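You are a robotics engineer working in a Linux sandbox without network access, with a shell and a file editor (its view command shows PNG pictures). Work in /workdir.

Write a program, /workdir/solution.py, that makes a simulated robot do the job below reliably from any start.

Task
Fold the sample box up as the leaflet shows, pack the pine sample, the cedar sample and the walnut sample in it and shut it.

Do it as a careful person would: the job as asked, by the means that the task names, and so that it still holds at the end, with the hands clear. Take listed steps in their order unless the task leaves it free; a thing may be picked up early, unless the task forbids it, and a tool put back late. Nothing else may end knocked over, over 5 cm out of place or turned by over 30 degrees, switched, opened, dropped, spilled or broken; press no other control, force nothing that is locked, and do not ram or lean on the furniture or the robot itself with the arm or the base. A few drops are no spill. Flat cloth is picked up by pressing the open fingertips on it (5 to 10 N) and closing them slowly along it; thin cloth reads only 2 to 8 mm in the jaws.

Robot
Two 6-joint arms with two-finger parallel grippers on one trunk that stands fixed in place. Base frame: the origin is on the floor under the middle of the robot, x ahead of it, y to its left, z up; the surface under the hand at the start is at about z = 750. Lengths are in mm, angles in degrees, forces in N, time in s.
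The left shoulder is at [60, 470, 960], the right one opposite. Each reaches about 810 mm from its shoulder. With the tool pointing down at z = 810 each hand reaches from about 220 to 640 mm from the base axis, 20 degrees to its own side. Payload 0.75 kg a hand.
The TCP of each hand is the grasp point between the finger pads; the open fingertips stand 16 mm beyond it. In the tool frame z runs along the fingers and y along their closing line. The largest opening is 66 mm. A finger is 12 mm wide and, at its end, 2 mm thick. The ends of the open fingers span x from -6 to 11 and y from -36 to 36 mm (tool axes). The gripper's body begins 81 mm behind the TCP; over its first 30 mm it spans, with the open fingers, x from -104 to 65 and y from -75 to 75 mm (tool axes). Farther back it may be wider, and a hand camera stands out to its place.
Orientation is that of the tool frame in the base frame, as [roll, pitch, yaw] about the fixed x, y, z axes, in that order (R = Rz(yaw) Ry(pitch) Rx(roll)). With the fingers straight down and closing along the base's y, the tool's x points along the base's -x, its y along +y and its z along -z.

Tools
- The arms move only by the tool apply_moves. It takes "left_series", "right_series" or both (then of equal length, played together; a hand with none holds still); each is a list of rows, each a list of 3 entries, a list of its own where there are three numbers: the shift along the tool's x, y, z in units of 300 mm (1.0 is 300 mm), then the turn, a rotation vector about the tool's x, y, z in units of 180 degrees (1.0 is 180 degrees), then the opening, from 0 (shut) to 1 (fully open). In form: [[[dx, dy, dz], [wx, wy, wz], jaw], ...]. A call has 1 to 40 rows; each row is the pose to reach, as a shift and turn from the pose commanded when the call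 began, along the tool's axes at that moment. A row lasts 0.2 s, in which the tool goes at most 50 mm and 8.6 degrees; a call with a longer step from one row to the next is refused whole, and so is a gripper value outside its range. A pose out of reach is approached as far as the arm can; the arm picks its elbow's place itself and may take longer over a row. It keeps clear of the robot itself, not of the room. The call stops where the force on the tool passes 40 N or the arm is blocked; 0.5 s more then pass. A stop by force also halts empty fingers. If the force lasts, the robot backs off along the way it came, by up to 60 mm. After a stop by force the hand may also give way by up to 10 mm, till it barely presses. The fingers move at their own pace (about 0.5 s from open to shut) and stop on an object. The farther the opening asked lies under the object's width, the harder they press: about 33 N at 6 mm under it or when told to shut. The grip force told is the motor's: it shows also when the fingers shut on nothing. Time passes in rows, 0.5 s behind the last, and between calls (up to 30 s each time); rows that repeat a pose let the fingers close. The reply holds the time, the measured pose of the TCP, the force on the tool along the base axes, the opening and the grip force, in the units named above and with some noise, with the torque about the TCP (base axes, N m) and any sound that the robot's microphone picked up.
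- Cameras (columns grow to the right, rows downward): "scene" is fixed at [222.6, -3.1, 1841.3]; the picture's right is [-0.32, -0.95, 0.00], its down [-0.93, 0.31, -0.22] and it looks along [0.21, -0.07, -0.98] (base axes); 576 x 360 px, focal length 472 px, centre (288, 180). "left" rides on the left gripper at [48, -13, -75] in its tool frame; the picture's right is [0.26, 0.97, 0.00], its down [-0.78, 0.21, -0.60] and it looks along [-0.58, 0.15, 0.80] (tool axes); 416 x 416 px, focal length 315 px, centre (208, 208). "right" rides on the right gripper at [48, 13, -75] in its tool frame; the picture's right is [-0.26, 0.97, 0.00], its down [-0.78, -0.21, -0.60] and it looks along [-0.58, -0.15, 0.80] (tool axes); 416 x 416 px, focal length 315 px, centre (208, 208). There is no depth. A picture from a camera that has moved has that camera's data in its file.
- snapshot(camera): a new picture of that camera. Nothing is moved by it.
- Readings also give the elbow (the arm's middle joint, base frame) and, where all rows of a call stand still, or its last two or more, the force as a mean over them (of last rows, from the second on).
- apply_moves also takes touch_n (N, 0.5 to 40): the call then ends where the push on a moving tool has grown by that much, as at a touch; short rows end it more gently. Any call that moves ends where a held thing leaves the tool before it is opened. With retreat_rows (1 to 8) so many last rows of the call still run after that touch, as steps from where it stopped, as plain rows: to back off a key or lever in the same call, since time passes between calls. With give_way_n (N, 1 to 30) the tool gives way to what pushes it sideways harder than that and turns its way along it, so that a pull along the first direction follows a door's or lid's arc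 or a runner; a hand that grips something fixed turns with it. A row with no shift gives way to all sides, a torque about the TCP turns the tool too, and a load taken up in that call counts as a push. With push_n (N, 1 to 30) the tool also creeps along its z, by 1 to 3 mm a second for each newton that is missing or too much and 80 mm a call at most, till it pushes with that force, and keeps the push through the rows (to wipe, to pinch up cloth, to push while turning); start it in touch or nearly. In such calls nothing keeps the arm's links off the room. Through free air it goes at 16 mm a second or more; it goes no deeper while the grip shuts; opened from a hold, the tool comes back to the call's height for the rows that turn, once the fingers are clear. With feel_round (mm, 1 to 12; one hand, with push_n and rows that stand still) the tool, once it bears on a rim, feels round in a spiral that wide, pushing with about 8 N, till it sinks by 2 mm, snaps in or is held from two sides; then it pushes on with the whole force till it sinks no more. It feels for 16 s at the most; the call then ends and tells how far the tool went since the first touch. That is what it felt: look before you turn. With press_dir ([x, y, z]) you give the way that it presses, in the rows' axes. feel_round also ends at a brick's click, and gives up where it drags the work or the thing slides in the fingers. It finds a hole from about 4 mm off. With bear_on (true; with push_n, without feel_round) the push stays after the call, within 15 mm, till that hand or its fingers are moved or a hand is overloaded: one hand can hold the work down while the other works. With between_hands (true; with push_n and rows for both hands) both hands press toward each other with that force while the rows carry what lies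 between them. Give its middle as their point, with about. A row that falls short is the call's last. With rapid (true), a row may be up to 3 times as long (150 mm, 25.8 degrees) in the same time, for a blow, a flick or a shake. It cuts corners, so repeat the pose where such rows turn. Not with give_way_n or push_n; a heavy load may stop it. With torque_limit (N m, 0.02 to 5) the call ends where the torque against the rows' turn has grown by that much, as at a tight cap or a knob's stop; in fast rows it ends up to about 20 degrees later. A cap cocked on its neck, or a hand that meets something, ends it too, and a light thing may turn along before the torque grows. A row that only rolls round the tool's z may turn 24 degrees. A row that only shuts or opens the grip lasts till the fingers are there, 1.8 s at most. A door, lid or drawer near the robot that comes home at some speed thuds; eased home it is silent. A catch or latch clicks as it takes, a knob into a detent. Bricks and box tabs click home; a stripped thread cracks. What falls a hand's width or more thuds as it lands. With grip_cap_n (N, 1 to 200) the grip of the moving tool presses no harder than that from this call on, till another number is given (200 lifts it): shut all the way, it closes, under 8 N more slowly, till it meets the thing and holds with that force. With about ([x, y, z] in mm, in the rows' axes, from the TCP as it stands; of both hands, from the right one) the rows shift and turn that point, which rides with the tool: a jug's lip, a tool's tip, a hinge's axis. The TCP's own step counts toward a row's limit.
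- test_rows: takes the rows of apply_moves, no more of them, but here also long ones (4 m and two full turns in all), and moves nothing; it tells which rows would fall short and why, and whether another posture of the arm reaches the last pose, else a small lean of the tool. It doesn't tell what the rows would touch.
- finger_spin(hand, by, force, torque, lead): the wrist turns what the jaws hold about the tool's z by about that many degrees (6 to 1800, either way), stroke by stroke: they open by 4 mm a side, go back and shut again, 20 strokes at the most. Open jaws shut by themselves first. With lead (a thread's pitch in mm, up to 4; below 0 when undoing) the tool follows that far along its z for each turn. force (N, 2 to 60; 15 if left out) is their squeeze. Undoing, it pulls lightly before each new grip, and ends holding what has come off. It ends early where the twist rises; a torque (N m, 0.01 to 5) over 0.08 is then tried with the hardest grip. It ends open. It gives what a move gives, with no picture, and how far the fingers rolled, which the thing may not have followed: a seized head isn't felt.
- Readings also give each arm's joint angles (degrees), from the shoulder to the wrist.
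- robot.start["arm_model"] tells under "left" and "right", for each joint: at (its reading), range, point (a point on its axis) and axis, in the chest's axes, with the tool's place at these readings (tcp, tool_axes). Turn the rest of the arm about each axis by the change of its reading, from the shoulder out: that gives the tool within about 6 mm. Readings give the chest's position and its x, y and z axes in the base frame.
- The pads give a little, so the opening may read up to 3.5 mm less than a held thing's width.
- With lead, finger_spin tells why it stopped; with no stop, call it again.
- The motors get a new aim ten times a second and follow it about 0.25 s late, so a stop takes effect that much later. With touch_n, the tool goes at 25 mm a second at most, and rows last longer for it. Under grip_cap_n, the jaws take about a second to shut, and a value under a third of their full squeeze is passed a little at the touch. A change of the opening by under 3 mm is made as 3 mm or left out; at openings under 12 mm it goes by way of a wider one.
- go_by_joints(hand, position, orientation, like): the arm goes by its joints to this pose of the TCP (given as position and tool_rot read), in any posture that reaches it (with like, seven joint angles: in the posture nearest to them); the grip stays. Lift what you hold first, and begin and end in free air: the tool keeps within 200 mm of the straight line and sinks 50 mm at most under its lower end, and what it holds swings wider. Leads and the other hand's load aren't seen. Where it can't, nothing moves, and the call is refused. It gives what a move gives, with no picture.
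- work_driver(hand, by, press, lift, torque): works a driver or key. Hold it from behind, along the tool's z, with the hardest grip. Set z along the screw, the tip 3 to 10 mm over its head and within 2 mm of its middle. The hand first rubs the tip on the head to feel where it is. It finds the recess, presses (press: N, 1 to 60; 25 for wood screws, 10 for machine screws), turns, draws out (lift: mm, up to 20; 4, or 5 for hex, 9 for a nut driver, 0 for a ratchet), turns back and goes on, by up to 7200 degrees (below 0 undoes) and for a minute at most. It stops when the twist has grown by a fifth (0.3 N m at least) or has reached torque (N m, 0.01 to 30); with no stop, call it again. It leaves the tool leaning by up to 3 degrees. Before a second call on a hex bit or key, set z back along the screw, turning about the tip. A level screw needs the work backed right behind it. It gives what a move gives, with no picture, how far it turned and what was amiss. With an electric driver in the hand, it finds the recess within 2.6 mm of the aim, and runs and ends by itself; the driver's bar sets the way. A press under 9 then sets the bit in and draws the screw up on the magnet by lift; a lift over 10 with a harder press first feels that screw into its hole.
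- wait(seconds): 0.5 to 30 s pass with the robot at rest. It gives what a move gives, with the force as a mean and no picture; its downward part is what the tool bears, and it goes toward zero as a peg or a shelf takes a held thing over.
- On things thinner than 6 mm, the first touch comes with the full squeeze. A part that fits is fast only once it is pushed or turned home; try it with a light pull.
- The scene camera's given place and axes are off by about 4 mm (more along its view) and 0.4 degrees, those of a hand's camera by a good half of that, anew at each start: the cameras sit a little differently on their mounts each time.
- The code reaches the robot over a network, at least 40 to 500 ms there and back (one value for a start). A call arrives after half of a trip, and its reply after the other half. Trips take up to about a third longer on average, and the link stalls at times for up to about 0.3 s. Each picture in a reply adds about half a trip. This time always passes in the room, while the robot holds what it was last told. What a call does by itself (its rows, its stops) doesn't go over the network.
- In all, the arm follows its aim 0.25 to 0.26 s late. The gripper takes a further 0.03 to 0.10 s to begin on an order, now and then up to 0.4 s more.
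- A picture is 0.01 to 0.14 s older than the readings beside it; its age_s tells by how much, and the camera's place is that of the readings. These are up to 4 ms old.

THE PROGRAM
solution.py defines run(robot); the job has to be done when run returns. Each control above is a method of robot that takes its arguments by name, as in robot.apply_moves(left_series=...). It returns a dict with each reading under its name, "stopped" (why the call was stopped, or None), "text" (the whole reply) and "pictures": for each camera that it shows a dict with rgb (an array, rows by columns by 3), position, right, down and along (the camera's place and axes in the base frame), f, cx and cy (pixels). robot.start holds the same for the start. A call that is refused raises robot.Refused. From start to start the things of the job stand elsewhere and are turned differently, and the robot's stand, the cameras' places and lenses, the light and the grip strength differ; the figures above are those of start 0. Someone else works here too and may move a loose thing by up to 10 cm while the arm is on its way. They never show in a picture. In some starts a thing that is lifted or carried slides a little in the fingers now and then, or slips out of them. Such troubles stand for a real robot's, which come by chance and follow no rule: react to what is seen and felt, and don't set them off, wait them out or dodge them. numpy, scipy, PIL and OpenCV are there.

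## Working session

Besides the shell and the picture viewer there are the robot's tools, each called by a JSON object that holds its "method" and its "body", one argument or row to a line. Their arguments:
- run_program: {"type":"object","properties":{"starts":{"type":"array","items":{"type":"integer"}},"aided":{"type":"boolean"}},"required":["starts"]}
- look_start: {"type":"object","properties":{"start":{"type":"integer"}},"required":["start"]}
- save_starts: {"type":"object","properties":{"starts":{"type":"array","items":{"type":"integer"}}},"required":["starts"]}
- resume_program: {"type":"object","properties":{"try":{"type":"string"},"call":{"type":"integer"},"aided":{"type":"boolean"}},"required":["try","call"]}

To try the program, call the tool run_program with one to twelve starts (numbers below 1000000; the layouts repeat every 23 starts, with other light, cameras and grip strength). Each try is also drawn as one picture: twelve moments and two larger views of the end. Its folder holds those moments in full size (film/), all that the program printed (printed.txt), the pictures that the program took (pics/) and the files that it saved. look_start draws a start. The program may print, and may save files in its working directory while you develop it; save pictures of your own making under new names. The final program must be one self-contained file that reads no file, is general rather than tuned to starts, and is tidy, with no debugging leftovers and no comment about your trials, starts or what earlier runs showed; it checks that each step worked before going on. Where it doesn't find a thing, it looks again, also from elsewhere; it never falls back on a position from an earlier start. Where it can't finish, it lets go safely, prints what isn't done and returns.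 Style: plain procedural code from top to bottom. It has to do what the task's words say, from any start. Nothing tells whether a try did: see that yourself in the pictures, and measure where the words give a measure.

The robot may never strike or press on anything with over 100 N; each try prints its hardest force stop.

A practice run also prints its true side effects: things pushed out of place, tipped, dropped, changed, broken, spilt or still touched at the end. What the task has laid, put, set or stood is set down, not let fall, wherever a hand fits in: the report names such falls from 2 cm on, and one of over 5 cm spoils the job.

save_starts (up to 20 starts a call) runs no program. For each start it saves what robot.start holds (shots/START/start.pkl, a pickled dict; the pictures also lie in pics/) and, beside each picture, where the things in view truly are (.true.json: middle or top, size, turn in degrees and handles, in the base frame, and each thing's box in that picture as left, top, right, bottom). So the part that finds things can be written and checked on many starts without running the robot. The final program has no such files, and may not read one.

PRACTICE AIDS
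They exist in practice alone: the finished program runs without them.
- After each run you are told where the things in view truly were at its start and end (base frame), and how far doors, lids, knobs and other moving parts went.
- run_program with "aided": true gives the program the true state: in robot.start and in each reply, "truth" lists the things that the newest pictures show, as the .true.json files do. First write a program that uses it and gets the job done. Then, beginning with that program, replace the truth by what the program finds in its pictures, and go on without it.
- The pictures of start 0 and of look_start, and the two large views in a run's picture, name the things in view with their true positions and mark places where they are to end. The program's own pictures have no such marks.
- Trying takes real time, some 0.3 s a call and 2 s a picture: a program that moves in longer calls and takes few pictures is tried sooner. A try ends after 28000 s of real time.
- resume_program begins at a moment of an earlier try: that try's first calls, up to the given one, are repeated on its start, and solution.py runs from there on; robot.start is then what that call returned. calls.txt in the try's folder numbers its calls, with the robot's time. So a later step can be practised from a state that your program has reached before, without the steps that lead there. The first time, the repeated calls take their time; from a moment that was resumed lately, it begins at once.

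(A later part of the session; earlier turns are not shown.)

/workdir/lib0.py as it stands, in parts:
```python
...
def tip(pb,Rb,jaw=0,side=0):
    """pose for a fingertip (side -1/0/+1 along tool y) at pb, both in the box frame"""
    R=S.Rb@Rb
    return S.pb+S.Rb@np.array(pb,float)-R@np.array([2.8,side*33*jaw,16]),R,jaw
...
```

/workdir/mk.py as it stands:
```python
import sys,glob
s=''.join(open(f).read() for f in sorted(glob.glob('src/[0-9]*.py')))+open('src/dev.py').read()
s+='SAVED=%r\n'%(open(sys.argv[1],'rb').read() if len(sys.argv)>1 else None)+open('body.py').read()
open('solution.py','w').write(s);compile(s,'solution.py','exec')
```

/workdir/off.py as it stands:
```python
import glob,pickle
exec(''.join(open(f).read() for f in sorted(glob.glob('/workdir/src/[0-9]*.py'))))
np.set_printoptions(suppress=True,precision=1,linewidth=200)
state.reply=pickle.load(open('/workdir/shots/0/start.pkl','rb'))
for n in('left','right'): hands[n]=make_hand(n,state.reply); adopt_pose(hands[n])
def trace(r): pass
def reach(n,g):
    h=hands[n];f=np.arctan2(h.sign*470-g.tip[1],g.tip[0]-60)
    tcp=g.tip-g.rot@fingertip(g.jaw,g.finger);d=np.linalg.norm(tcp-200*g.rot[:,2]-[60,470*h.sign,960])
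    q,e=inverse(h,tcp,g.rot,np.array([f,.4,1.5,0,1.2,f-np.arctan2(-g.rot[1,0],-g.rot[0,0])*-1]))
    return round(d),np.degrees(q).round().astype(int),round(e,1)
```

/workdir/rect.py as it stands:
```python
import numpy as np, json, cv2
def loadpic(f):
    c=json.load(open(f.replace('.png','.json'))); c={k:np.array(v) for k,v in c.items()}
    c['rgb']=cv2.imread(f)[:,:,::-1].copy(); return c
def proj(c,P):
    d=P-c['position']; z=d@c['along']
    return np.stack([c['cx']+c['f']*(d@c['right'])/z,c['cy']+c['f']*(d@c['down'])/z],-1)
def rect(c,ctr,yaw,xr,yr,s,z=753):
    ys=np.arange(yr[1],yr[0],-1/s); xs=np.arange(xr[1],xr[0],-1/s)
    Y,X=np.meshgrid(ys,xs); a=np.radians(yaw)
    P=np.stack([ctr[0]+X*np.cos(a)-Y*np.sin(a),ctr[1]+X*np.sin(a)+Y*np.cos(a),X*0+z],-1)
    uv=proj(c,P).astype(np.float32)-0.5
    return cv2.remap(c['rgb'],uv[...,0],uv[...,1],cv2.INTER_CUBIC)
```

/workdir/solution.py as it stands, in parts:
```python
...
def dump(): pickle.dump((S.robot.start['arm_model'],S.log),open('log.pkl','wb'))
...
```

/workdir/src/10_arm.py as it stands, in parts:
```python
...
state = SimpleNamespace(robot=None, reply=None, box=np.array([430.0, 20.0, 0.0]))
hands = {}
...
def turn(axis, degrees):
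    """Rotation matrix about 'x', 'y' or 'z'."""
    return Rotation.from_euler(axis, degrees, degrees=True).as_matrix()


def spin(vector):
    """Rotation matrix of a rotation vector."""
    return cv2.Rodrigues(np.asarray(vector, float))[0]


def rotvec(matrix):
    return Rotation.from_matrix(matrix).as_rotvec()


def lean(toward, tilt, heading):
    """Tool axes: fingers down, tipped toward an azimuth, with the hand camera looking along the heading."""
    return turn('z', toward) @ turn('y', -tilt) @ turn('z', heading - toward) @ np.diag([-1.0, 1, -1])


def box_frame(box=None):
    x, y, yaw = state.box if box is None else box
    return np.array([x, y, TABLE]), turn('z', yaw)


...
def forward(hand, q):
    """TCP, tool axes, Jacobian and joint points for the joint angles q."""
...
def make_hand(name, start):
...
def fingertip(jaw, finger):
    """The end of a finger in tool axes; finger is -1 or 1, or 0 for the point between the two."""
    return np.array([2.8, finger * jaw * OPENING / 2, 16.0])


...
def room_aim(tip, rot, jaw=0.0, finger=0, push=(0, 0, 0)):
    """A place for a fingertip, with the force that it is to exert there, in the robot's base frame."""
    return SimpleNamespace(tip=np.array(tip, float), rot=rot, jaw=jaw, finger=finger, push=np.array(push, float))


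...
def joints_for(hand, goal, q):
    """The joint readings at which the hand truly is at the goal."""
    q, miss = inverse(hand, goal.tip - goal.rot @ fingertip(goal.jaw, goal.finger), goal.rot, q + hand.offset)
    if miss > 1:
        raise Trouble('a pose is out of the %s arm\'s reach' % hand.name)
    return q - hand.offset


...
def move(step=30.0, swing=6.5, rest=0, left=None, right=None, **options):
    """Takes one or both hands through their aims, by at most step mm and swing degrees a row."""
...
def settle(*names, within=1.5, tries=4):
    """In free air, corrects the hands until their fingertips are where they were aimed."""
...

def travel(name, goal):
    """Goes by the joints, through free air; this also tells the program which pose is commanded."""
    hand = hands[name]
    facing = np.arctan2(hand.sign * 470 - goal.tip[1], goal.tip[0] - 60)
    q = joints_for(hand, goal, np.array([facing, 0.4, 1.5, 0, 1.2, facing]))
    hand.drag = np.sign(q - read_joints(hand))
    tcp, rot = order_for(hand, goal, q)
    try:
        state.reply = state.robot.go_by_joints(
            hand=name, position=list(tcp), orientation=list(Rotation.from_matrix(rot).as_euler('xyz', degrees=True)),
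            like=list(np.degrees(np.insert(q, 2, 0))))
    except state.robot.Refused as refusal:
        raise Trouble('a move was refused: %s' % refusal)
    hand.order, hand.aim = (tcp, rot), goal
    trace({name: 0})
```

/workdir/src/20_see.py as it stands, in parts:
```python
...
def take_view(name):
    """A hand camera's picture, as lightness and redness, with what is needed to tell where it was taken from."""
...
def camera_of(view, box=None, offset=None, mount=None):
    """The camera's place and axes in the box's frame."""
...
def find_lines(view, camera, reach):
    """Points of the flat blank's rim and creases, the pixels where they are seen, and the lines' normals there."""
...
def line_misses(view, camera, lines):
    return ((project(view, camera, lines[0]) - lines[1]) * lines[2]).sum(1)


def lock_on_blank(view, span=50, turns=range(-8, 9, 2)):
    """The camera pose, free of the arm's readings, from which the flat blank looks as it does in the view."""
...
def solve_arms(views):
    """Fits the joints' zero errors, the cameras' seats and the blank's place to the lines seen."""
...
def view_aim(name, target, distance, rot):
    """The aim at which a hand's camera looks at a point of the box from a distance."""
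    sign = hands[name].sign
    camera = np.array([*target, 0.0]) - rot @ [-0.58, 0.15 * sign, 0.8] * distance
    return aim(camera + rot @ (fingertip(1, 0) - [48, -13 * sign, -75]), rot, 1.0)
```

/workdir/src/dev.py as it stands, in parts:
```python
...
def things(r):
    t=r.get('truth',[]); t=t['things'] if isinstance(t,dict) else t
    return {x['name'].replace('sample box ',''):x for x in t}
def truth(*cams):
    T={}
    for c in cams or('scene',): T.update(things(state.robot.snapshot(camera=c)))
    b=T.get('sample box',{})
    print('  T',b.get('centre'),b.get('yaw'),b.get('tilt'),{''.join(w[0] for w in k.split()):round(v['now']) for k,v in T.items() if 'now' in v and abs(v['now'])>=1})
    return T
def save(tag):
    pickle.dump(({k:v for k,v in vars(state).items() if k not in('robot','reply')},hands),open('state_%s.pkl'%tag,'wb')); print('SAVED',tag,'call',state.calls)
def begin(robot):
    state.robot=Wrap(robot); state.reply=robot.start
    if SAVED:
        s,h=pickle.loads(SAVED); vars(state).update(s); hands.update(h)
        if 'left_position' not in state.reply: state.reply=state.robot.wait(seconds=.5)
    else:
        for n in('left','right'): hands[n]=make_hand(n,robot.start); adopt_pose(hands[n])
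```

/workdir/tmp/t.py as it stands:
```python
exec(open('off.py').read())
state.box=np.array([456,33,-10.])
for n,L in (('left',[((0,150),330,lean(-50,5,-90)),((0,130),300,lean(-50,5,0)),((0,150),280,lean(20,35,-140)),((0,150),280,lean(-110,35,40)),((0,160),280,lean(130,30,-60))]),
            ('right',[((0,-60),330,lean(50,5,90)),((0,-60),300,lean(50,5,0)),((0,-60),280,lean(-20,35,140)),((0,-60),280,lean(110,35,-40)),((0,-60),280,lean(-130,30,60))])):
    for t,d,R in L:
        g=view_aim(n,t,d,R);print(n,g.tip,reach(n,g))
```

```bash
cd /workdir; python3 - <<'EOF'
import re
s=open('src/10_arm.py').read()
s=s.replace('''def travel(name, goal):
    """Goes by the joints, through free air; this also tells the program which pose is commanded."""
    hand = hands[name]
    facing = np.arctan2(hand.sign * 470 - goal.tip[1], goal.tip[0] - 60)
    q = joints_for(hand, goal, np.array([facing, 0.4, 1.5, 0, 1.2, facing]))
''','''def posture(hand, goal):
    """The joint readings for a goal with the elbow up and the wrist unwound."""
    facing = np.arctan2(hand.sign * 470 - goal.tip[1], goal.tip[0] - 60) * hand.sign
    heading = np.arctan2(-goal.rot[1, 0], -goal.rot[0, 0])
    roll = (heading * ROLL_SIGN + facing + np.pi) % (2 * np.pi) - np.pi
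    return joints_for(hand, goal, np.array([facing, 0.4, 1.5, 0, 1.2, roll]))


def travel(name, goal):
    """Goes by the joints, through free air; this also tells the program which pose is commanded."""
    hand = hands[name]
    q = posture(hand, goal)
''').replace("ROLL_SIGN","hand.sign")
open('src/10_arm.py','w').write(s)
s=open('off.py').read()
s=s[:s.index('def reach')]+'''def reach(n,g):
    h=hands[n];tcp=g.tip-g.rot@fingertip(g.jaw,g.finger);d=np.linalg.norm(tcp-200*g.rot[:,2]-[60,470*h.sign,960])
    try: return round(d),np.degrees(posture(h,g)).round().astype(int)
    except Trouble: return round(d),'X'
'''
open('off.py','w').write(s)
EOF
cat >> tmp/t.py <<'EOF'
print(hands['right'].axes,hands['left'].axes)
EOF
python3 tmp/t.py
```

```text
left [464.2 343.6 910.5] (442, array([ 16,  14,  97,   4,  65, -86]))
left [339.8 162.9 893.4] (426, array([ 47,  14, 102,   1,  60,  36]))
left [476.1 248.  916.4] (403, array([ 40,  12, 108, -40,  43, -84]))
left [443.7 181.2 925.5] (503, array([22, 29, 79, 35, 80, 43]))
left [457.8 219.2 925.4] (590, array([ 37,  51,  38, -13, 119, -36]))
right [ 373.1 -173.1  910.5] (447, array([ 44,  15,  96,   0,  64, -36]))
right [314.5  19.6 893.4] (556, array([63, 40, 58, -2, 77, 73]))
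right [416.9 -87.3 916.4] (528, array([ 61,  35,  70, -36,  78, -60]))
right [409.4 -13.5 925.5] (519, array([42, 32, 73, 35, 59, 78]))
right [411.3 -44.1 925.4] (678, 'X')
[[ 0.   0.   1. ]
 [-0.5  0.9  0. ]
 [-0.5  0.9  0. ]
 [ 0.8  0.5 -0.2]
 [-0.5  0.9  0. ]
 [-0.  -0.  -1. ]] [[ 0.   0.  -1. ]
 [ 0.8  0.6  0. ]
 [ 0.8  0.6  0. ]
 [-0.6  0.8 -0. ]
 [ 0.8  0.6 -0. ]
 [ 0.  -0.   1. ]]
```

```bash
cd /workdir; cat > src/30_cal.py <<'EOF'

def park(name):
    sign = hands[name].sign
    travel(name, room_aim([330, 430 * sign, 980], lean(0, 0, -20 * sign), 1.0))


def calibrate():
    """Looks at the flat blank with each hand from several postures, and so learns the arms' errors."""
    views = []
    for name, target in (('right', (0, -60)), ('left', (0, 140))):
        sign = hands[name].sign
        for distance, toward, tilt, heading in ((330, -50, 5, -90), (280, 20, 35, -140), (280, 130, 12, -50),
                                                (300, -50, 5, 0), (280, -110, 35, 40)):
            goal = view_aim(name, target, distance, lean(toward * sign, tilt, heading * sign))
            move(**{name: goal}, step=40, swing=8)
            view = take_view(name)
            lock_on_blank(view)
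            print(name, view.fit)
            views.append(view)
        move(**{name: room_aim([330, 400 * sign, 960], lean(0, 0, -20 * sign), 1.0)}, step=40, swing=8)
    print(np.round(solve_arms(views), 2) * 100)
    for view in views:
        view.lines = find_lines(view, camera_of(view), 2.5)
    print(np.round(solve_arms(views), 2) * 100)
    for h in hands.values(): print(np.degrees(h.offset), h.mount[:3], np.degrees(h.mount[3:]), state.box)

EOF
cat > body.py <<'EOF'
def run(robot):
    begin(robot); b=things(robot.start)['sample box']; state.box=np.array([*b['centre'][:2],b['yaw']])
    park('left');park('right')
    calibrate(); save('cal')
    # slide
    RL=lean(-70,25,-70);RR=lean(70,25,70)
    move(left=aim((0,200,60),RL,1),right=aim((0,-60,60),RR,1))
    move(left=aim((0,200,14),RL,1),right=aim((0,-60,14),RR,1),step=12); settle('left','right')
    move(left=aim((0,200,3),RL,1,push=(0,0,-8)),right=aim((0,-60,3),RR,1,push=(0,0,-8)),step=5)
    truth()
    new=np.array([420,50,0.])
    move(left=aim((0,200,3),RL,1,push=(0,0,-8),box=new),right=aim((0,-60,3),RR,1,push=(0,0,-8),box=new),step=8,swing=2)
    truth(); state.box=new
    move(left=aim((0,200,60),RL,1),right=aim((0,-60,60),RR,1),step=15)
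    move(left=view_aim('left',(0,100),260,lean(-50,5,-90)))
    v=take_view('left');c=lock_on_blank(v);c0=camera_of(v);print(v.fit,c[0],c0[0],np.degrees(rotvec(c0[1]@c[1].T)))
    truth(); save('slid')
EOF
python3 mk.py
```

```text
(no output)
```

{"method": "run_program", "body": {
  "starts": [0],
  "aided": true
}}

```text
start 0: the program ran to its end; ended at 48 s after 35 calls; force stops 0; side effects: none; picture: runs/018_start0/film.png
truly, at the start (base frame, mm): sample box middle [456.0, 33.0, 751.0], turned -10.0 degrees; pine sample middle [325.0, -287.0, 763.0], turned -91.0 degrees; sample box inside top [456.0, 35.0, 753.0], turned -10.0 degrees; cedar sample middle [509.0, -255.0, 763.0], turned -90.0 degrees; walnut sample middle [571.0, -342.0, 763.0], turned -80.0 degrees; sample box left side middle [346.0, 53.0, 751.0], turned to 0.0 degrees (shut 90.0, open 0.0); sample box left back ear middle [367.0, 168.0, 751.0], turned to 0.0 degrees (shut 90.0, open 0.0); sample box left front ear middle [325.0, -62.0, 751.0], turned to -0.0 degrees (shut 90.0, open 0.0); sample box inner wall middle [425.0, -139.0, 751.0], turned to 0.0 degrees (shut 90.0, open 0.0); sample box wall top middle [430.0, -111.0, 751.0], turned to -0.0 degrees (shut 90.0, open 0.0); sample box back wall middle [477.0, 149.0, 751.0], turned to -0.0 degrees (shut 90.0, open 0.0); sample box front wall middle [435.0, -82.0, 751.0], turned to -0.0 degrees (shut 90.0, open 0.0); sample box right front ear middle [545.0, -103.0, 751.0], turned to -0.0 degrees (shut 90.0, open 0.0); sample box right side middle [566.0, 13.0, 751.0], turned to 0.0 degrees (shut 90.0, open 0.0); sample box left lid wing middle [398.0, 280.0, 751.0], turned to 0.0 degrees (shut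 90.0, open 0.0); sample box right back ear middle [587.0, 128.0, 751.0], turned to 0.0 degrees (shut 90.0, open 0.0)
truly, at the end (base frame, mm): sample box middle [430.0, 39.0, 752.0], turned -4.0 degrees; pine sample middle [325.0, -287.0, 763.0], turned -91.0 degrees; sample box inside top [430.0, 41.0, 753.0], turned -4.0 degrees; cedar sample middle [509.0, -255.0, 763.0], turned -90.0 degrees; walnut sample middle [571.0, -342.0, 763.0], turned -80.0 degrees; sample box front wall middle [422.0, -78.0, 752.0], turned to 0.0 degrees (shut 90.0, open 0.0); sample box wall top middle [420.0, -106.0, 752.0], turned to -0.0 degrees (shut 90.0, open 0.0); sample box left lid wing middle [345.0, 279.0, 752.0], turned to 0.2 degrees (shut 90.0, open 0.0); sample box lid middle [446.0, 268.0, 751.0], turned to 0.0 degrees (shut 90.0, open 0.0); sample box inner wall middle [418.0, -135.0, 752.0], turned to -0.0 degrees (shut 90.0, open 0.0); sample box left front ear middle [310.0, -70.0, 752.0], turned to 0.0 degrees (shut 90.0, open 0.0); sample box left side middle [318.0, 47.0, 752.0], turned to 0.0 degrees (shut 90.0, open 0.0); sample box right front ear middle [533.0, -86.0, 752.0], turned to 0.0 degrees (shut 90.0, open 0.0); sample box right side middle [542.0, 32.0, 752.0], turned to 0.0 degrees (shut 90.0, open 0.0); sample box back wall middle [438.0, 156.0, 752.0], turned to -0.0 degrees (shut 90.0, open 0.0); sample box left back ear middle [327.0, 164.0, 752.0], turned to 0.0 degrees (shut 90.0, open 0.0)
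truly, parts that move: sample box left side turns from 90 (shut) to 0 (open) degrees: 0 at the start, 0 to 0 on the way, 0 at the end; sample box left back ear turns from 90 (shut) to 0 (open) degrees: 0 at the start, 0 to 0 on the way, 0 at the end; sample box left front ear turns from 90 (shut) to 0 (open) degrees: -0 at the start, -0 to -0 on the way, 0 at the end; sample box inner wall turns from 90 (shut) to 0 (open) degrees: 0 at the start, 0 to 0 on the way, -0 at the end; sample box wall top turns from 90 (shut) to 0 (open) degrees: -0 at the start, -0 to -0 on the way, -0 at the end; sample box back wall turns from 90 (shut) to 0 (open) degrees: -0 at the start, -0 to -0 on the way, -0 at the end; sample box front wall turns from 90 (shut) to 0 (open) degrees: -0 at the start, -0 to -0 on the way, 0 at the end; sample box right front ear turns from 90 (shut) to 0 (open) degrees: -0 at the start, -0 to -0 on the way, 0 at the end
1.4  1. ] r0.3 F [7 0 2] w66
#2 r 3 tip [ -43.6 -477.6  231.1] e [0.1 0.2 1.1] r0.4 F [7 3 2] w66
#3 r 6 tip [ -47.  -217.5  159.9] e [-1.1 -0.2 -0.7] r0.0 F [-5 -7 -1] w66
right 747
#5 r 8 tip [ -19.1 -125.7  166.5] e [-1.5 -0.5  0.1] r0.4 F [ -4 -13   0] w66
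right 463
#7 r 11 tip [ -78.7 -107.6  153. ] e [-0.5  0.4 -1.4] r0.2 F [ 9 19  0] w66
right 494
#9 r 14 tip [-138.6  -38.6  143. ] e [-1.6 -0.8 -0.3] r0.4 F [ 4 12  0] w66
right 459
#11 r 16 tip [-36.6 -55.  173.5] e [ 1.2 -1.2 -2. ] r0.7 F [ 9 12 -2] w66
right 412
#13 r 18 tip [ -49.1 -447.8  211.3] e [-0.2  0.5  1.3] r0.1 F [6 4 2] w66
#14 l 21 tip [-46.6 296.6 160.4] e [-0.8 -0.8 -0.2] r0.3 F [-9  1  0] w66
left 393
#16 l 24 tip [-18.9 204.6 164.9] e [-1.3 -0.7 -1.5] r0.5 F [1 0 4] w66
left 392
#18 l 27 tip [-77.5 188.4 155. ] e [0.7 0.4 0.6] r0.3 F [-9  4  0] w66
left 504
#20 l 29 tip [-137.1  117.9  143.7] e [-0.1  0.2  0.4] r0.3 F [ 9 -5 -1] w66
left 474
#22 l 31 tip [-37.6 136.6 175. ] e [ 0.2  2.8 -0.5] r0.3 F [-11   3   0] w66
left 395
#24 l 34 tip [-187.8  338.7  210.4] e [ 0.  -0.9  0.4] r0.1 F [ 6 -1  1] w66
[32. 46. 42. 34. 29. 36. 40. 37. 36. 42.]
[32. 45. 37. 32. 28. 26. 38. 39. 42. 39.]
[-1.8 -0.4  0.3  2.   2.4  0.7] [ 1.4  2.3 -0.7] [ 0.  -0.2 -0. ] [458.1  39.2  -8.8]
[ 1.5  0.5 -0.5 -2.3 -2.6 -2.5] [ 5.6 -0.8  0.7] [ 0.2 -0.1  0. ] [458.1  39.2  -8.8]
SAVED cal call 24
#25 l 39 tip [ -0.4 199.3  60.5] e [-0.4 -0.7  0.5] r0.0 F [-8  2  2] w66
#25 r 39 tip [ -0.2 -59.   61.9] e [-0.2  1.   1.9] r0.1 F [ -7 -10   1] w66
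#26 l 40 tip [ -1.8 200.4  13. ] e [-1.8  0.4 -1. ] r0.3 F [0 0 3] w66
#26 r 40 tip [ -2.4 -59.2  13.9] e [-2.4  0.8 -0.1] r0.5 F [2 2 3] w66
#27 l 41 tip [  0.4 199.6  14.2] e [ 0.4 -0.4  0.2] r0.2 F [-8  1  4] w66
#27 r 41 tip [ -0.1 -59.8  12.9] e [-0.1  0.2 -1.1] r0.4 F [2 3 2] w66
#28 l 42 tip [ -0.8 200.4   5.3] e [-0.8  0.4  2.3] r0.4 F [-2  1 17] w66
#28 r 42 tip [ -1.  -61.    5.2] e [-1.  -1.   2.2] r0.4 F [-6 -8 16] w66
  T [456.0, 33.0, 751.0] -10.0 0 {}
#30 l 45 tip [-66.1 205.8   6. ] e [4.  3.4 3. ] r0.7 F [8 1 4] w65
#30 r 45 tip [-18.7 -60.4   5.8] e [11.4 -6.   2.8] r1.1 F [6 5 5] w66
  T [434.0, 40.0, 751.0] -4.0 0 {}
#32 l 46 tip [  0.6 199.1  61.2] e [ 0.6 -0.9  1.2] r0.2 F [ 1  1 -5] w66
#32 r 46 tip [ -0.  -61.   57.8] e [-0.  -1.  -2.2] r0.4 F [ 1  0 -6] w66
#33 l 48 tip [-32.5 212.2 108.5] e [-0.2 -0.9  0.5] r0.3 F [ 0  1 -5] w66
544 [-71.9 267.1 195.3] [-47.7 265.1 196.3] [ 0.2  0.1 -2.6]
  T [430.0, 39.0, 752.0] -4.0 0 {}
SAVED slid call 35
```

```bash
cd /workdir
cat > tmp/cal4.py <<'EOF'
exec(open('off.py').read())
import json
def truebox(st):
    T=[]
    for cam in('scene','left','right'): T+=json.load(open(f'shots/{st}/pics/000_{cam}.true.json'))['things']
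    b=[x for x in T if x['name']=='sample box'][0]
    ax=[x['axis'] for x in T if x['name'].endswith(('front wall','inner wall','wall top'))][0]
    return np.array([*b['centre'][:2],np.degrees(np.arctan2(-ax[1],-ax[0]))])
def load(st):
    D=pickle.load(open(f'runs/017_start{st}/pics.pkl','rb'));M=pickle.load(open(f'runs/017_start{st}/log.pkl','rb'))[0]
    state.reply['arm_model']=M
    for n in('left','right'): hands[n]=make_hand(n,state.reply)
    state.box=truebox(st);V=[]
    for h,cmd,rd,c in D:
        state.reply.update({h+'_'+k:v for k,v in rd.items()})
        state.robot=SimpleNamespace(snapshot=lambda camera:{'pictures':{h:c}})
        v=take_view(h);v.cam=lock_on_blank(v);V.append(v)
    return V
if __name__=='__main__':
  for st in(8,1):
    V=load(st);print([v.fit for v in V],[int(np.linalg.norm(v.cam[0]-camera_of(v)[0])) for v in V])
    G=[v for v in V if np.linalg.norm(v.cam[0]-camera_of(v)[0])<20]
    for v in G: v.lines=[a[::3] for a in v.lines]
    b0=state.box.copy();print(np.round(solve_arms(G),2)*100)
    np.set_printoptions(precision=2)
    for h in hands.values(): print(np.degrees(h.offset), h.mount[:3], np.degrees(h.mount[3:]), state.box-b0)
    for v in V:
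        v.lines=find_lines(v,camera_of(v),2.5);del v.rgb,v.light,v.red,v.clear
    pickle.dump((V,hands,state.box,b0),open(f'tmp/views{st}.pkl','wb'))
EOF
time python3 tmp/cal4.py | sed 's/np.int64//g'
```

```text
[(298), (504), (502), (420), (332), (285), (293), (317), (452), (554), (441), (512), (402), (412), (268), (311), (316), (386), (468), (363), (246), (199), (455), (423), (472), (536), (646), (223), (304), (477), (294), (456), (477), (465), (274), (361), (563), (740), (315), (604), (235), (202), (418), (332), (386), (258), (474), (185), (520), (330), (284), (491), (347), (221), (257), (497), (460), (391), (301), (607), (748), (396), (453), (553), (356), (582), (400), (152), (723), (596), (212), (312)] [3, 5, 4, 5, 4, 6, 5, 6, 6, 5, 2, 2, 4, 1, 16, 4, 4, 7, 6, 2, 2, 7, 2, 2, 1, 5, 5, 2, 4, 2, 19, 5, 2, 2, 5, 6, 2, 3, 0, 3, 32, 46, 1, 5, 4, 17, 0, 31, 2, 6, 39, 6, 4, 59, 11, 3, 6, 0, 3, 6, 4, 2, 2, 5, 8, 2, 1, 28, 5, 4, 48, 6]
[28. 38. 28. 27. 20. 59. 29. 38. 27. 21. 22. 33. 26. 20. 44. 45. 26. 35. 50. 45. 48. 43. 27. 22. 20. 25. 19. 46. 31. 28. 52. 28. 31. 24. 22. 32. 24. 28. 30. 27. 47. 27. 43. 30. 27. 35. 29. 31. 41.
 25. 55. 37. 41. 60. 61. 29. 27. 34. 31. 25. 41. 30. 42. 40. 56.]
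[-0.75 -0.32  0.41  0.82  0.5  -2.56] [ 1.78 -2.4   2.49] [ 0.19 -0.25  0.01] [0.5  3.27 0.67]
[-0.79  0.03  0.15  3.14 -1.3   0.45] [-0.2   0.46 -0.88] [ 0.02 -0.06 -0.01] [0.5  3.27 0.67]
[(339), (439), (321), (479), (516), (293), (255), (279), (325), (473), (504), (451), (539), (475), (449), (198), (339), (280), (267), (349), (371), (234), (269), (272), (450), (215), (505), (569), (245), (240), (470), (505), (494), (350), (468), (528), (631), (300), (385), (165), (808), (319), (533), (596), (550), (432), (231), (463), (204), (750), (600), (614), (657), (558), (218), (373), (522), (283), (733), (349), (349), (575), (173), (276), (803), (744), (563), (207), (427), (200), (206), (413)] [8, 8, 7, 7, 8, 7, 8, 8, 8, 9, 7, 6, 6, 6, 6, 26, 9, 8, 19, 7, 5, 6, 11, 11, 8, 24, 8, 8, 7, 4, 6, 5, 6, 5, 7, 6, 10, 8, 7, 51, 7, 12, 9, 8, 7, 7, 18, 12, 17, 8, 9, 7, 12, 4, 8, 11, 15, 13, 9, 6, 13, 13, 54, 15, 9, 6, 5, 15, 11, 36, 33, 6]
[ 37.  39.  57.  30.  32.  62.  42.  57.  41.  31.  45.  27.  28.  49.  35.  64.  33.  43.  41.  53.  55.  55.  26.  30.  41.  26.  43.  55.  31.  33.  43.  33.  54.  67.  79.  24.  25.  37.  64.
  36.  43.  43.  32.  45.  37.  62.  58.  35.  49.  43.  32.  37.  51.  47.  66.  46.  41. 115.  44.  55.  39.  39.  27.  58.  67.  47.]
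[-0.38  0.14 -0.04  0.05  0.26  5.94] [ 0.59 -1.1  -5.1 ] [-0.23 -0.31  0.  ] [ 1.91  2.49 -0.04]
[-1.4   0.32 -1.19  4.19  1.59 -0.8 ] [ 1.89  0.67 -0.79] [-0.35 -0.27  0.  ] [ 1.91  2.49 -0.04]
real	0m26.037s
user	0m27.605s
sys	0m1.033s
```

```bash
cd /workdir; cat > tmp/cal5.py <<'EOF'
exec(open('off.py').read())
np.set_printoptions(precision=2)
def solve(views,w,wob,sub=4):
    spread = np.r_[np.radians([0.6, 0.4, 0.5, 3, 1.5, 4]), 1.5, 1.5, 3, np.radians([0.2] * 3)]
    start = state.box.copy()
    # linearise per view: pose estimate + information
    def parts(x, name):
        values = x[3:15] * spread if name == 'left' else x[15:27] * spread
        return values[:6], values[6:]
    Z=[]
    for v in views:
        cam=camera_of(v,full[1],full[0][v.hand.name][0],full[0][v.hand.name][1])
        f=lambda c:line_misses(v,(cam[0]+c[:3],spin(c[3:])@cam[1]),v.lines)
        o=least_squares(f,np.zeros(6),loss='cauchy',f_scale=1,x_scale=[3]*3+[.01]*3)
        C=np.linalg.inv(o.jac.T@o.jac)*w**2+np.diag([wob**2]*3+[(wob/300)**2]*3)
        Z.append((cam[0]+o.x[:3],spin(o.x[3:])@cam[1],np.linalg.cholesky(np.linalg.inv(C)).T))
    def misses(x):
        r=[]
        for v,(p,R,W) in zip(views,Z):
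            c=camera_of(v,start+x[:3],*parts(x,v.hand.name));r.append(W@np.r_[c[0]-p,rotvec(c[1]@R.T)])
        return np.concatenate(r+[x[3:],x[:3]*.01])
    o=least_squares(misses,np.zeros(27),loss='soft_l1',f_scale=2);x=o.x
    return {n:parts(x,n) for n in hands},start+x[:3],np.std(o.fun)
def tips(sol):
    out=[]
    for n,p,R in W:
        h=hands[n];tcp,rot,_,_=forward(h,Q[len(out)]+sol[0][n][0]);o,ax=box_frame(sol[1]);out.append((tcp+rot@fingertip(0,0)-o)@ax)
    return np.array(out)
W=[('left',(130,30,0),lean(-90,30,-90)),('left',(-130,30,0),lean(-90,30,-90)),('left',(0,300,0),lean(-90,10,-90)),('left',(0,-50,0),lean(-60,35,0)),('right',(0,-200,0),lean(90,30,90)),('right',(0,50,0),lean(60,35,0)),('right',(-130,-50,0),lean(90,30,90))]
rng=np.random.default_rng(0)
for st in(8,1):
    V,H,box,b0=pickle.load(open(f'tmp/views{st}.pkl','rb'));hands.update(H);state.box=box
    full=({n:(h.offset,h.mount) for n,h in hands.items()},box)
    Q=[posture(hands[n],aim(p,R)) for n,p,R in W]
    for w,wob in((3,.05),(3,.3),(6,.3),(10,.5)):
        ref=solve(V,w,wob);print(st,w,wob,'chi',round(ref[2],2),ref[1]-b0,np.degrees(ref[0]['left'][0]),np.degrees(ref[0]['right'][0]),'vs old',abs(tips(ref)-tips(full)).max(0))
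        E=[];rng=np.random.default_rng(0)
        for k in range(6):
            S=[V[i] for i in np.r_[rng.choice(36,6,False),36+rng.choice(36,6,False)]];s=solve(S,w,wob);E.append(tips(s)-tips(ref))
        print('    subset rms',np.sqrt((np.array(E)**2).mean((0,1))),'max',abs(np.array(E)).max((0,1)))
EOF
time python3 tmp/cal5.py
```

```text
Traceback (most recent call last):
  File "/workdir/tmp/cal5.py", line 34, in <module>
    Q=[posture(hands[n],aim(p,R)) for n,p,R in W]
       ~~~~~~~^^^^^^^^^^^^^^^^^^^
  File "<string>", line 244, in posture
  File "<string>", line 150, in joints_for
Trouble: a pose is out of the left arm's reach

real	0m0.441s
user	0m0.574s
sys	0m0.057s
```

```bash
cd /workdir; sed -i "s/lean(-90,30,-90)),('left',(-130/lean(-50,40,-90)),('left',(-130/" tmp/cal5.py; time python3 tmp/cal5.py
```

```text
8 3 0.05 chi 0.83 [0.57 3.36 0.67] [-0.76 -0.32  0.42  0.82  0.5  -2.55] [-0.8   0.05  0.12  3.15 -1.29  0.46] vs old [0.08 0.06 0.02]
    subset rms [0.4  0.37 0.46] max [1.3  0.86 1.18]
8 3 0.3 chi 0.5 [0.78 3.43 0.72] [-0.8  -0.33  0.43  0.84  0.49 -2.55] [-0.78 -0.04  0.2   3.1  -1.34  0.42] vs old [0.46 0.2  0.59]
    subset rms [0.37 0.29 0.38] max [1.14 0.92 1.08]
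8 6 0.3 chi 0.37 [0.66 3.29 0.68] [-0.77 -0.31  0.41  0.83  0.5  -2.56] [-0.79  0.    0.16  3.13 -1.31  0.45] vs old [0.15 0.15 0.23]
    subset rms [0.41 0.32 0.34] max [1.28 0.89 0.78]
8 10 0.5 chi 0.26 [0.77 3.18 0.66] [-0.77 -0.28  0.36  0.82  0.5  -2.56] [-0.81  0.01  0.16  3.13 -1.3   0.45] vs old [0.15 0.22 0.2 ]
    subset rms [0.48 0.36 0.42] max [1.56 0.92 1.1 ]
1 3 0.05 chi 1.26 [ 1.84  2.2  -0.05] [-0.35  0.14 -0.05  0.03  0.25  5.94] [-1.41  0.3  -1.14  4.19  1.59 -0.81] vs old [0.11 0.07 0.13]
    subset rms [0.65 0.67 0.81] max [2.12 1.72 1.97]
1 3 0.3 chi 0.85 [ 2.09  2.59 -0.08] [-0.39  0.05  0.06  0.    0.19  5.86] [-1.44  0.26 -1.11  4.24  1.52 -0.83] vs old [0.51 0.6  0.51]
    subset rms [0.68 0.63 0.97] max [1.82 1.67 2.1 ]
1 6 0.3 chi 0.57 [ 1.88  2.39 -0.07] [-0.36  0.1   0.    0.02  0.23  5.91] [-1.41  0.23 -1.07  4.2   1.53 -0.8 ] vs old [0.2  0.41 0.33]
    subset rms [0.68 0.88 1.08] max [2.04 2.05 2.24]
1 10 0.5 chi 0.39 [ 1.81  2.4  -0.08] [-0.35  0.07  0.03  0.01  0.22  5.9 ] [-1.4   0.12 -0.93  4.2   1.45 -0.78] vs old [0.24 0.78 0.87]
    subset rms [0.66 0.9  1.1 ] max [1.68 2.02 2.28]
real	1m24.529s
user	1m33.426s
sys	0m0.074s
```

```bash
cd /workdir; python3 - <<'EOF'
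from rect import *
ims=[]
for s in (6,8,15,17):
    c=loadpic(f'shots/{s}/pics/000_scene.png');im=(255*(c['rgb']/255.)**.6).astype(np.uint8);im=cv2.resize(im,None,fx=1.4,fy=1.4,interpolation=cv2.INTER_CUBIC)
    for x,z,col in((215,833,(255,0,0)),(215,750,(0,255,0)),(262,750,(0,0,255))):
        for u,v in proj(c,np.array([[x,y,z] for y in range(-700,701,50)],float))*1.4: cv2.circle(im,(int(u),int(v)),1,col,-1)
    for y in(-470,470):
        for z,col in((960,(255,255,0)),(833,(255,0,0)),(750,(0,255,0))):
            u,v=proj(c,np.array([60,y,z],float))*1.4;cv2.circle(im,(int(u),int(v)),2,col,-1)
    ims.append(im)
cv2.imwrite('tmp/a.png',np.vstack([np.hstack(ims[:2]),np.hstack(ims[2:])])[:,:,::-1])
EOF
```

```text
(no output)
```

View /workdir/tmp/a.png

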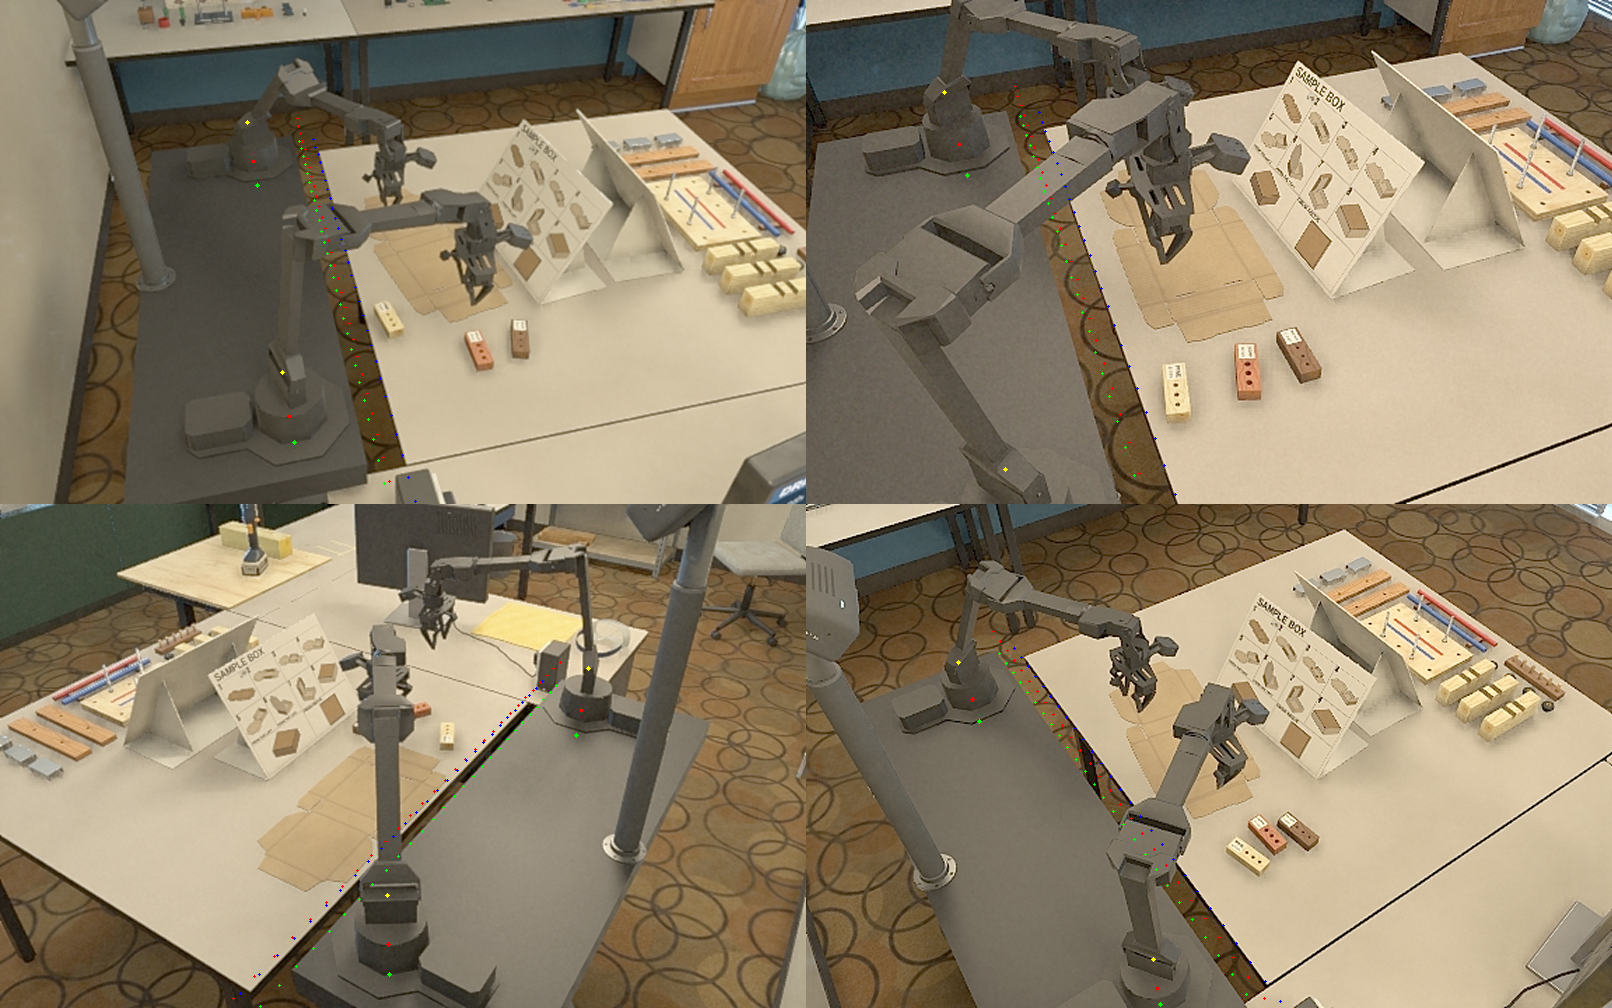

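```bash
cd /workdir
cat >> src/30_cal.py <<'EOF'

def place_from(view, camera):
    """Sets the box's place so that the view, which was matched from the given camera pose, agrees with the arm."""
    seen = camera_of(view)
    yaw = np.degrees(rotvec(seen[1] @ camera[1].T)[2])
    shift = box_frame()[1] @ (seen[0] - turn('z', yaw) @ camera[0])
    start = state.box + [shift[0], shift[1], yaw]
    state.box = least_squares(lambda box: line_misses(view, camera_of(view, box), view.lines), start,
                              loss='cauchy', f_scale=2).x


def find_flat(name='left'):
    sign = hands[name].sign
    move(**{name: view_aim(name, (0, 60), 290, lean(-50 * sign, 5, -80 * sign))})
    view = take_view(name)
    place_from(view, lock_on_blank(view))
    print('flat', view.fit, state.box, np.median(abs(line_misses(view, camera_of(view), view.lines))).round(2))


def slide(new, press=4, tilt=25):
    rl, rr = lean(-70, 0, -70), lean(70, tilt, 70)
    a, b = (0, 200), (0, -60)
    move(left=aim((*a, 40), rl, 1), right=aim((*b, 40), rr, 1))
    move(left=aim((*a, 3), rl, 1, push=(0, 0, -press)), right=aim((*b, 5), rr, 1, push=(0, 0, -press)), step=10)
    move(left=aim((*a, 3), rl, 1, push=(0, 0, -press), box=new), right=aim((*b, 5), rr, 1, push=(0, 0, -press), box=new), step=6, swing=2)
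    state.box = np.array(new, float)
    move(left=aim((*a, 60), rl, 1), right=aim((b[0], b[1] - 20, 60), rr, 1), step=15)

EOF
cat > body.py <<'EOF'
def run(robot):
    begin(robot)
    find_flat()
    for k in range(2):
        slide((378,55,0)); find_flat(); truth()
    save('slid')
    Rh=lean(80,32,80); hold=lambda F,z=5: aim((-35,20,z),Rh,0,push=(0,0,-F))
    Rw=turn('y',10)@lean(-90,30,-90); f=1 if (Rw@[0,1,0])[0]>0 else -1
    w=lambda x,z,N=0,D=0,jaw=1: aim((x,20,z),Rw,jaw,f,push=(-N,0,-D))
    move(left=w(145,60),right=hold(0,40)); move(left=w(145,12),right=hold(0,12),step=10); settle('left','right')
    move(left=w(145,2,0,3),right=hold(15),step=4)
    move(left=w(137.5,2,3,2),step=3); move(left=w(137.5,2,8,1)); truth()
    for th in(5,10,20,30,45):
        a=np.radians(th); move(left=w(86.5+51*np.cos(a),2+51*np.sin(a),8 if th<25 else 4,-2),step=3); truth()
    save('far')
EOF
python3 mk.py runs/018_start0/state_slid.pkl
```

```text
(no output)
```

{"method": "resume_program", "body": {
  "try": "018_start0",
  "call": 35,
  "aided": true
}}

```text
start 0: the program ran to its end; ended at 83 s after 36 calls; force stops 0; side effects: sample box is still touched; picture: runs/019_start0/film.png
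truly, at the start (base frame, mm): sample box middle [456.0, 33.0, 751.0], turned -10.0 degrees; pine sample middle [325.0, -287.0, 763.0], turned -91.0 degrees; sample box inside top [456.0, 35.0, 753.0], turned -10.0 degrees; cedar sample middle [509.0, -255.0, 763.0], turned -90.0 degrees; walnut sample middle [571.0, -342.0, 763.0], turned -80.0 degrees; sample box left side middle [346.0, 53.0, 751.0], turned to 0.0 degrees (shut 90.0, open 0.0); sample box left back ear middle [367.0, 168.0, 751.0], turned to 0.0 degrees (shut 90.0, open 0.0); sample box left front ear middle [325.0, -62.0, 751.0], turned to -0.0 degrees (shut 90.0, open 0.0); sample box inner wall middle [425.0, -139.0, 751.0], turned to 0.0 degrees (shut 90.0, open 0.0); sample box wall top middle [430.0, -111.0, 751.0], turned to -0.0 degrees (shut 90.0, open 0.0); sample box back wall middle [477.0, 149.0, 751.0], turned to -0.0 degrees (shut 90.0, open 0.0); sample box front wall middle [435.0, -82.0, 751.0], turned to -0.0 degrees (shut 90.0, open 0.0); sample box right front ear middle [545.0, -103.0, 751.0], turned to -0.0 degrees (shut 90.0, open 0.0); sample box right side middle [566.0, 13.0, 751.0], turned to 0.0 degrees (shut 90.0, open 0.0); sample box left lid wing middle [398.0, 280.0, 751.0], turned to 0.0 degrees (shut 90.0, open 0.0); sample box right back ear middle [587.0, 128.0, 751.0], turned to 0.0 degrees (shut 90.0, open 0.0)
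truly, at the end (base frame, mm): sample box middle [383.0, 50.0, 751.0], turned -2.0 degrees; pine sample middle [325.0, -287.0, 763.0], turned -91.0 degrees; sample box inside top [383.0, 51.0, 753.0], turned -2.0 degrees; cedar sample middle [509.0, -255.0, 763.0], turned -90.0 degrees; walnut sample middle [571.0, -342.0, 763.0], turned -80.0 degrees; sample box right side middle [495.0, 47.0, 751.0], turned to 0.0 degrees (shut 90.0, open 0.0); sample box left side middle [271.0, 53.0, 752.0], turned to 0.1 degrees (shut 90.0, open 0.0); sample box back wall middle [386.0, 167.0, 751.0], turned to 0.1 degrees (shut 90.0, open 0.0); sample box right back ear middle [498.0, 163.0, 752.0], turned to 0.0 degrees (shut 90.0, open 0.0); sample box left back ear middle [274.0, 170.0, 752.0], turned to 0.1 degrees (shut 90.0, open 0.0); sample box front wall middle [380.0, -68.0, 752.0], turned to 0.0 degrees (shut 90.0, open 0.0); sample box right front ear middle [492.0, -71.0, 752.0], turned to 0.0 degrees (shut 90.0, open 0.0); sample box left front ear middle [268.0, -65.0, 752.0], turned to 0.0 degrees (shut 90.0, open 0.0); sample box wall top middle [379.0, -96.0, 752.0], turned to -0.0 degrees (shut 90.0, open 0.0); sample box inner wall middle [378.0, -125.0, 752.0], turned to -0.0 degrees (shut 90.0, open 0.0); sample box lid middle [389.0, 279.0, 752.0], turned to -0.0 degrees (shut 90.0, open 0.0)
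truly, parts that move: sample box left side turns from 90 (shut) to 0 (open) degrees: 0 at the start, 0 to 0.1 on the way, 0.1 at the end; sample box left back ear turns from 90 (shut) to 0 (open) degrees: 0 at the start, 0 to 0.1 on the way, 0.1 at the end; sample box left front ear turns from 90 (shut) to 0 (open) degrees: -0 at the start, -0 to -0 on the way, 0 at the end; sample box inner wall turns from 90 (shut) to 0 (open) degrees: 0 at the start, 0 to 0 on the way, -0 at the end; sample box wall top turns from 90 (shut) to 0 (open) degrees: -0 at the start, -0 to -0 on the way, -0 at the end; sample box back wall turns from 90 (shut) to 0 (open) degrees: -0 at the start, -0 to 0.1 on the way, 0.1 at the end; sample box front wall turns from 90 (shut) to 0 (open) degrees: -0 at the start, -0 to -0 on the way, 0 at the end; sample box right front ear turns from 90 (shut) to 0 (open) degrees: -0 at the start, -0 to -0 on the way, 0 at the end
.8 -2.3] r0.6 F [ 7 10 -4] w66
#42 l 58 tip [-58.9 185.  129.6] e [ 0.1  0.1 -0.3] r0.2 F [ 6 -4 -2] w66
flat 491 [397.   53.3  -1.2] 0.34
  T [396.0, 48.0, 752.0] -3.0 0 {}
#45 l 60 tip [  1.4 200.2  39.8] e [ 1.4  0.2 -0.2] r0.2 F [-7  4  1] w66
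#45 r 60 tip [ -0.1 -61.3  40.8] e [-0.1 -1.3  0.8] r0.4 F [-8 -9  2] w66
#46 l 61 tip [ -1.7 202.9   3.2] e [-1.7  2.9  0.2] r0.5 F [-5  5 12] w66
#46 r 61 tip [ -0.6 -60.9   5.7] e [-0.6 -0.9  0.7] r0.5 F [-2 -1  8] w66
#47 l 63 tip [-21.4 201.5   3.4] e [1.9 0.3 0.4] r0.2 F [ 7 -4 -1] w66
#47 r 63 tip [-11.3 -63.3   6. ] e [ 6.4 -4.6  1. ] r0.7 F [9 7 0] w66
#48 l 64 tip [  0.8 198.5  61.2] e [ 0.8 -1.5  1.2] r0.2 F [ 1 -1 -5] w66
#48 r 64 tip [ -1.1 -81.3  57.9] e [-1.1 -1.3 -2.1] r0.3 F [ 6 10 -4] w66
#49 l 66 tip [-59.7 185.  131.1] e [-0.7  0.1  1.3] r0.2 F [ 7 -6 -1] w66
flat 493 [385.7  52.1  -0.4] 0.35
  T [384.0, 47.0, 751.0] -2.0 0 {}
SAVED slid call 51
#52 l 68 tip [145.   21.3  62. ] e [-0.   1.3  2. ] r0.4 F [-12   7   1] w66
#52 r 68 tip [-35.4  19.   41.1] e [-0.4 -1.   1.1] r0.1 F [-7 -9  4] w0
#53 l 70 tip [144.9  21.5  12.4] e [-0.1  1.5  0.4] r0.2 F [-4  2  3] w66
#53 r 70 tip [-35.   20.6  14.1] e [0.  0.6 2.1] r0.2 F [-4 -7  3] w0
#54 l 71 tip [146.1  21.6  11. ] e [ 1.1  1.6 -1. ] r0.3 F [-11   9   3] w66
#54 r 71 tip [-35.   20.9  12.4] e [0.  0.9 0.4] r0.3 F [-5 -7  4] w0
#55 l 71 tip [146.5  17.   14.5] e [ 1.5 -3.   2.5] r0.5 F [ 6 -3  0] w66
#56 l 72 tip [143.   18.3  11.3] e [-2.  -1.7 -0.7] r0.3 F [ 8 -6 -2] w66
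#57 l 73 tip [143.1  20.8   9.7] e [-1.9  0.8 -2.3] r0.4 F [ 2 -2 -4] w66
#58 l 74 tip [145.9  20.7   3.1] e [0.9 0.7 1.1] r0.3 F [-4  4  5] w65
#58 r 74 tip [-34.7  18.9   6.8] e [ 0.3 -1.1  1.8] r1.0 F [-4 -9 22] w0
#59 l 75 tip [139.1  22.2   3.3] e [1.6 2.2 1.3] r0.2 F [15 -6 -1] w66
#60 l 76 tip [137.2  21.4   3.2] e [-0.3  1.4  1.2] r0.2 F [8 3 3] w66
  T [385.0, 48.0, 751.0] -2.0 0 {}
#62 l 77 tip [137.   21.5   5.3] e [-0.3  1.5 -1.1] r0.3 F [13 -2 -6] w66
  T [385.0, 48.0, 751.0] -2.0 0 {'rs': 2}
#64 l 78 tip [136.   22.3   8.4] e [-0.7  2.3 -2.5] r0.7 F [13 -3 -7] w66
  T [384.0, 49.0, 751.0] -2.0 0 {'rs': 6}
#66 l 80 tip [134.2  23.1  14.7] e [-0.2  3.1 -4.7] r0.7 F [21 -7 -8] w66
  T [383.0, 50.0, 751.0] -2.0 0 {'rs': 13}
#68 l 81 tip [114.2   7.7  24.5] e [-16.5 -12.3  -3. ] r2.2 F [ 13 -10  -5] w66
  T [383.0, 50.0, 751.0] -2.0 0 {}
#70 l 82 tip [110.6  10.8  35.8] e [-12.   -9.2  -2.2] r1.5 F [12 -8 -6] w66
  T [383.0, 50.0, 751.0] -2.0 0 {}
SAVED far call 71
```

```bash
cd /workdir; cat > body.py <<'EOF'
def run(robot):
    begin(robot)
    Rh=lean(80,32,80); hold=lambda F,N=0,z=5: aim((-35,20,z),Rh,0,push=(N,0,-F))
    Rw=turn('y',14)@lean(-90,30,-90); f=1 if (Rw@[0,1,0])[0]>0 else -1
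    w=lambda x,z,N=0,D=0,jaw=1: aim((x,20,z),Rw,jaw,f,push=(-N,0,-D))
    move(left=w(145,60),right=hold(0,0,40)); move(left=w(145,12),right=hold(0,0,12),step=10)
    move(left=w(145,2,0,4),right=hold(18),step=4)
    move(left=w(137.5,2,4,4),step=3); move(left=w(137.5,2,14,3),right=hold(18,5)); truth()
    for th in(10,20,30,45,60,75,90,105,120):
        a=np.radians(th); L=min(th,40)*.3; N=14 if th<50 else 6 if th<70 else 0
        move(left=w(86.5+51*np.cos(a)+1.5*np.sin(a),2+(51-(0 if th<50 else 8))*np.sin(a),N*np.cos(a)+L*np.sin(a),N*np.sin(a)-L*np.cos(a)),step=3); T=truth()
        if T['right side']['now']<th/3: return
    move(left=w(120,50),step=5);truth()
    save('far')
EOF
python3 mk.py runs/019_start0/state_slid.pkl
```

```text
(no output)
```

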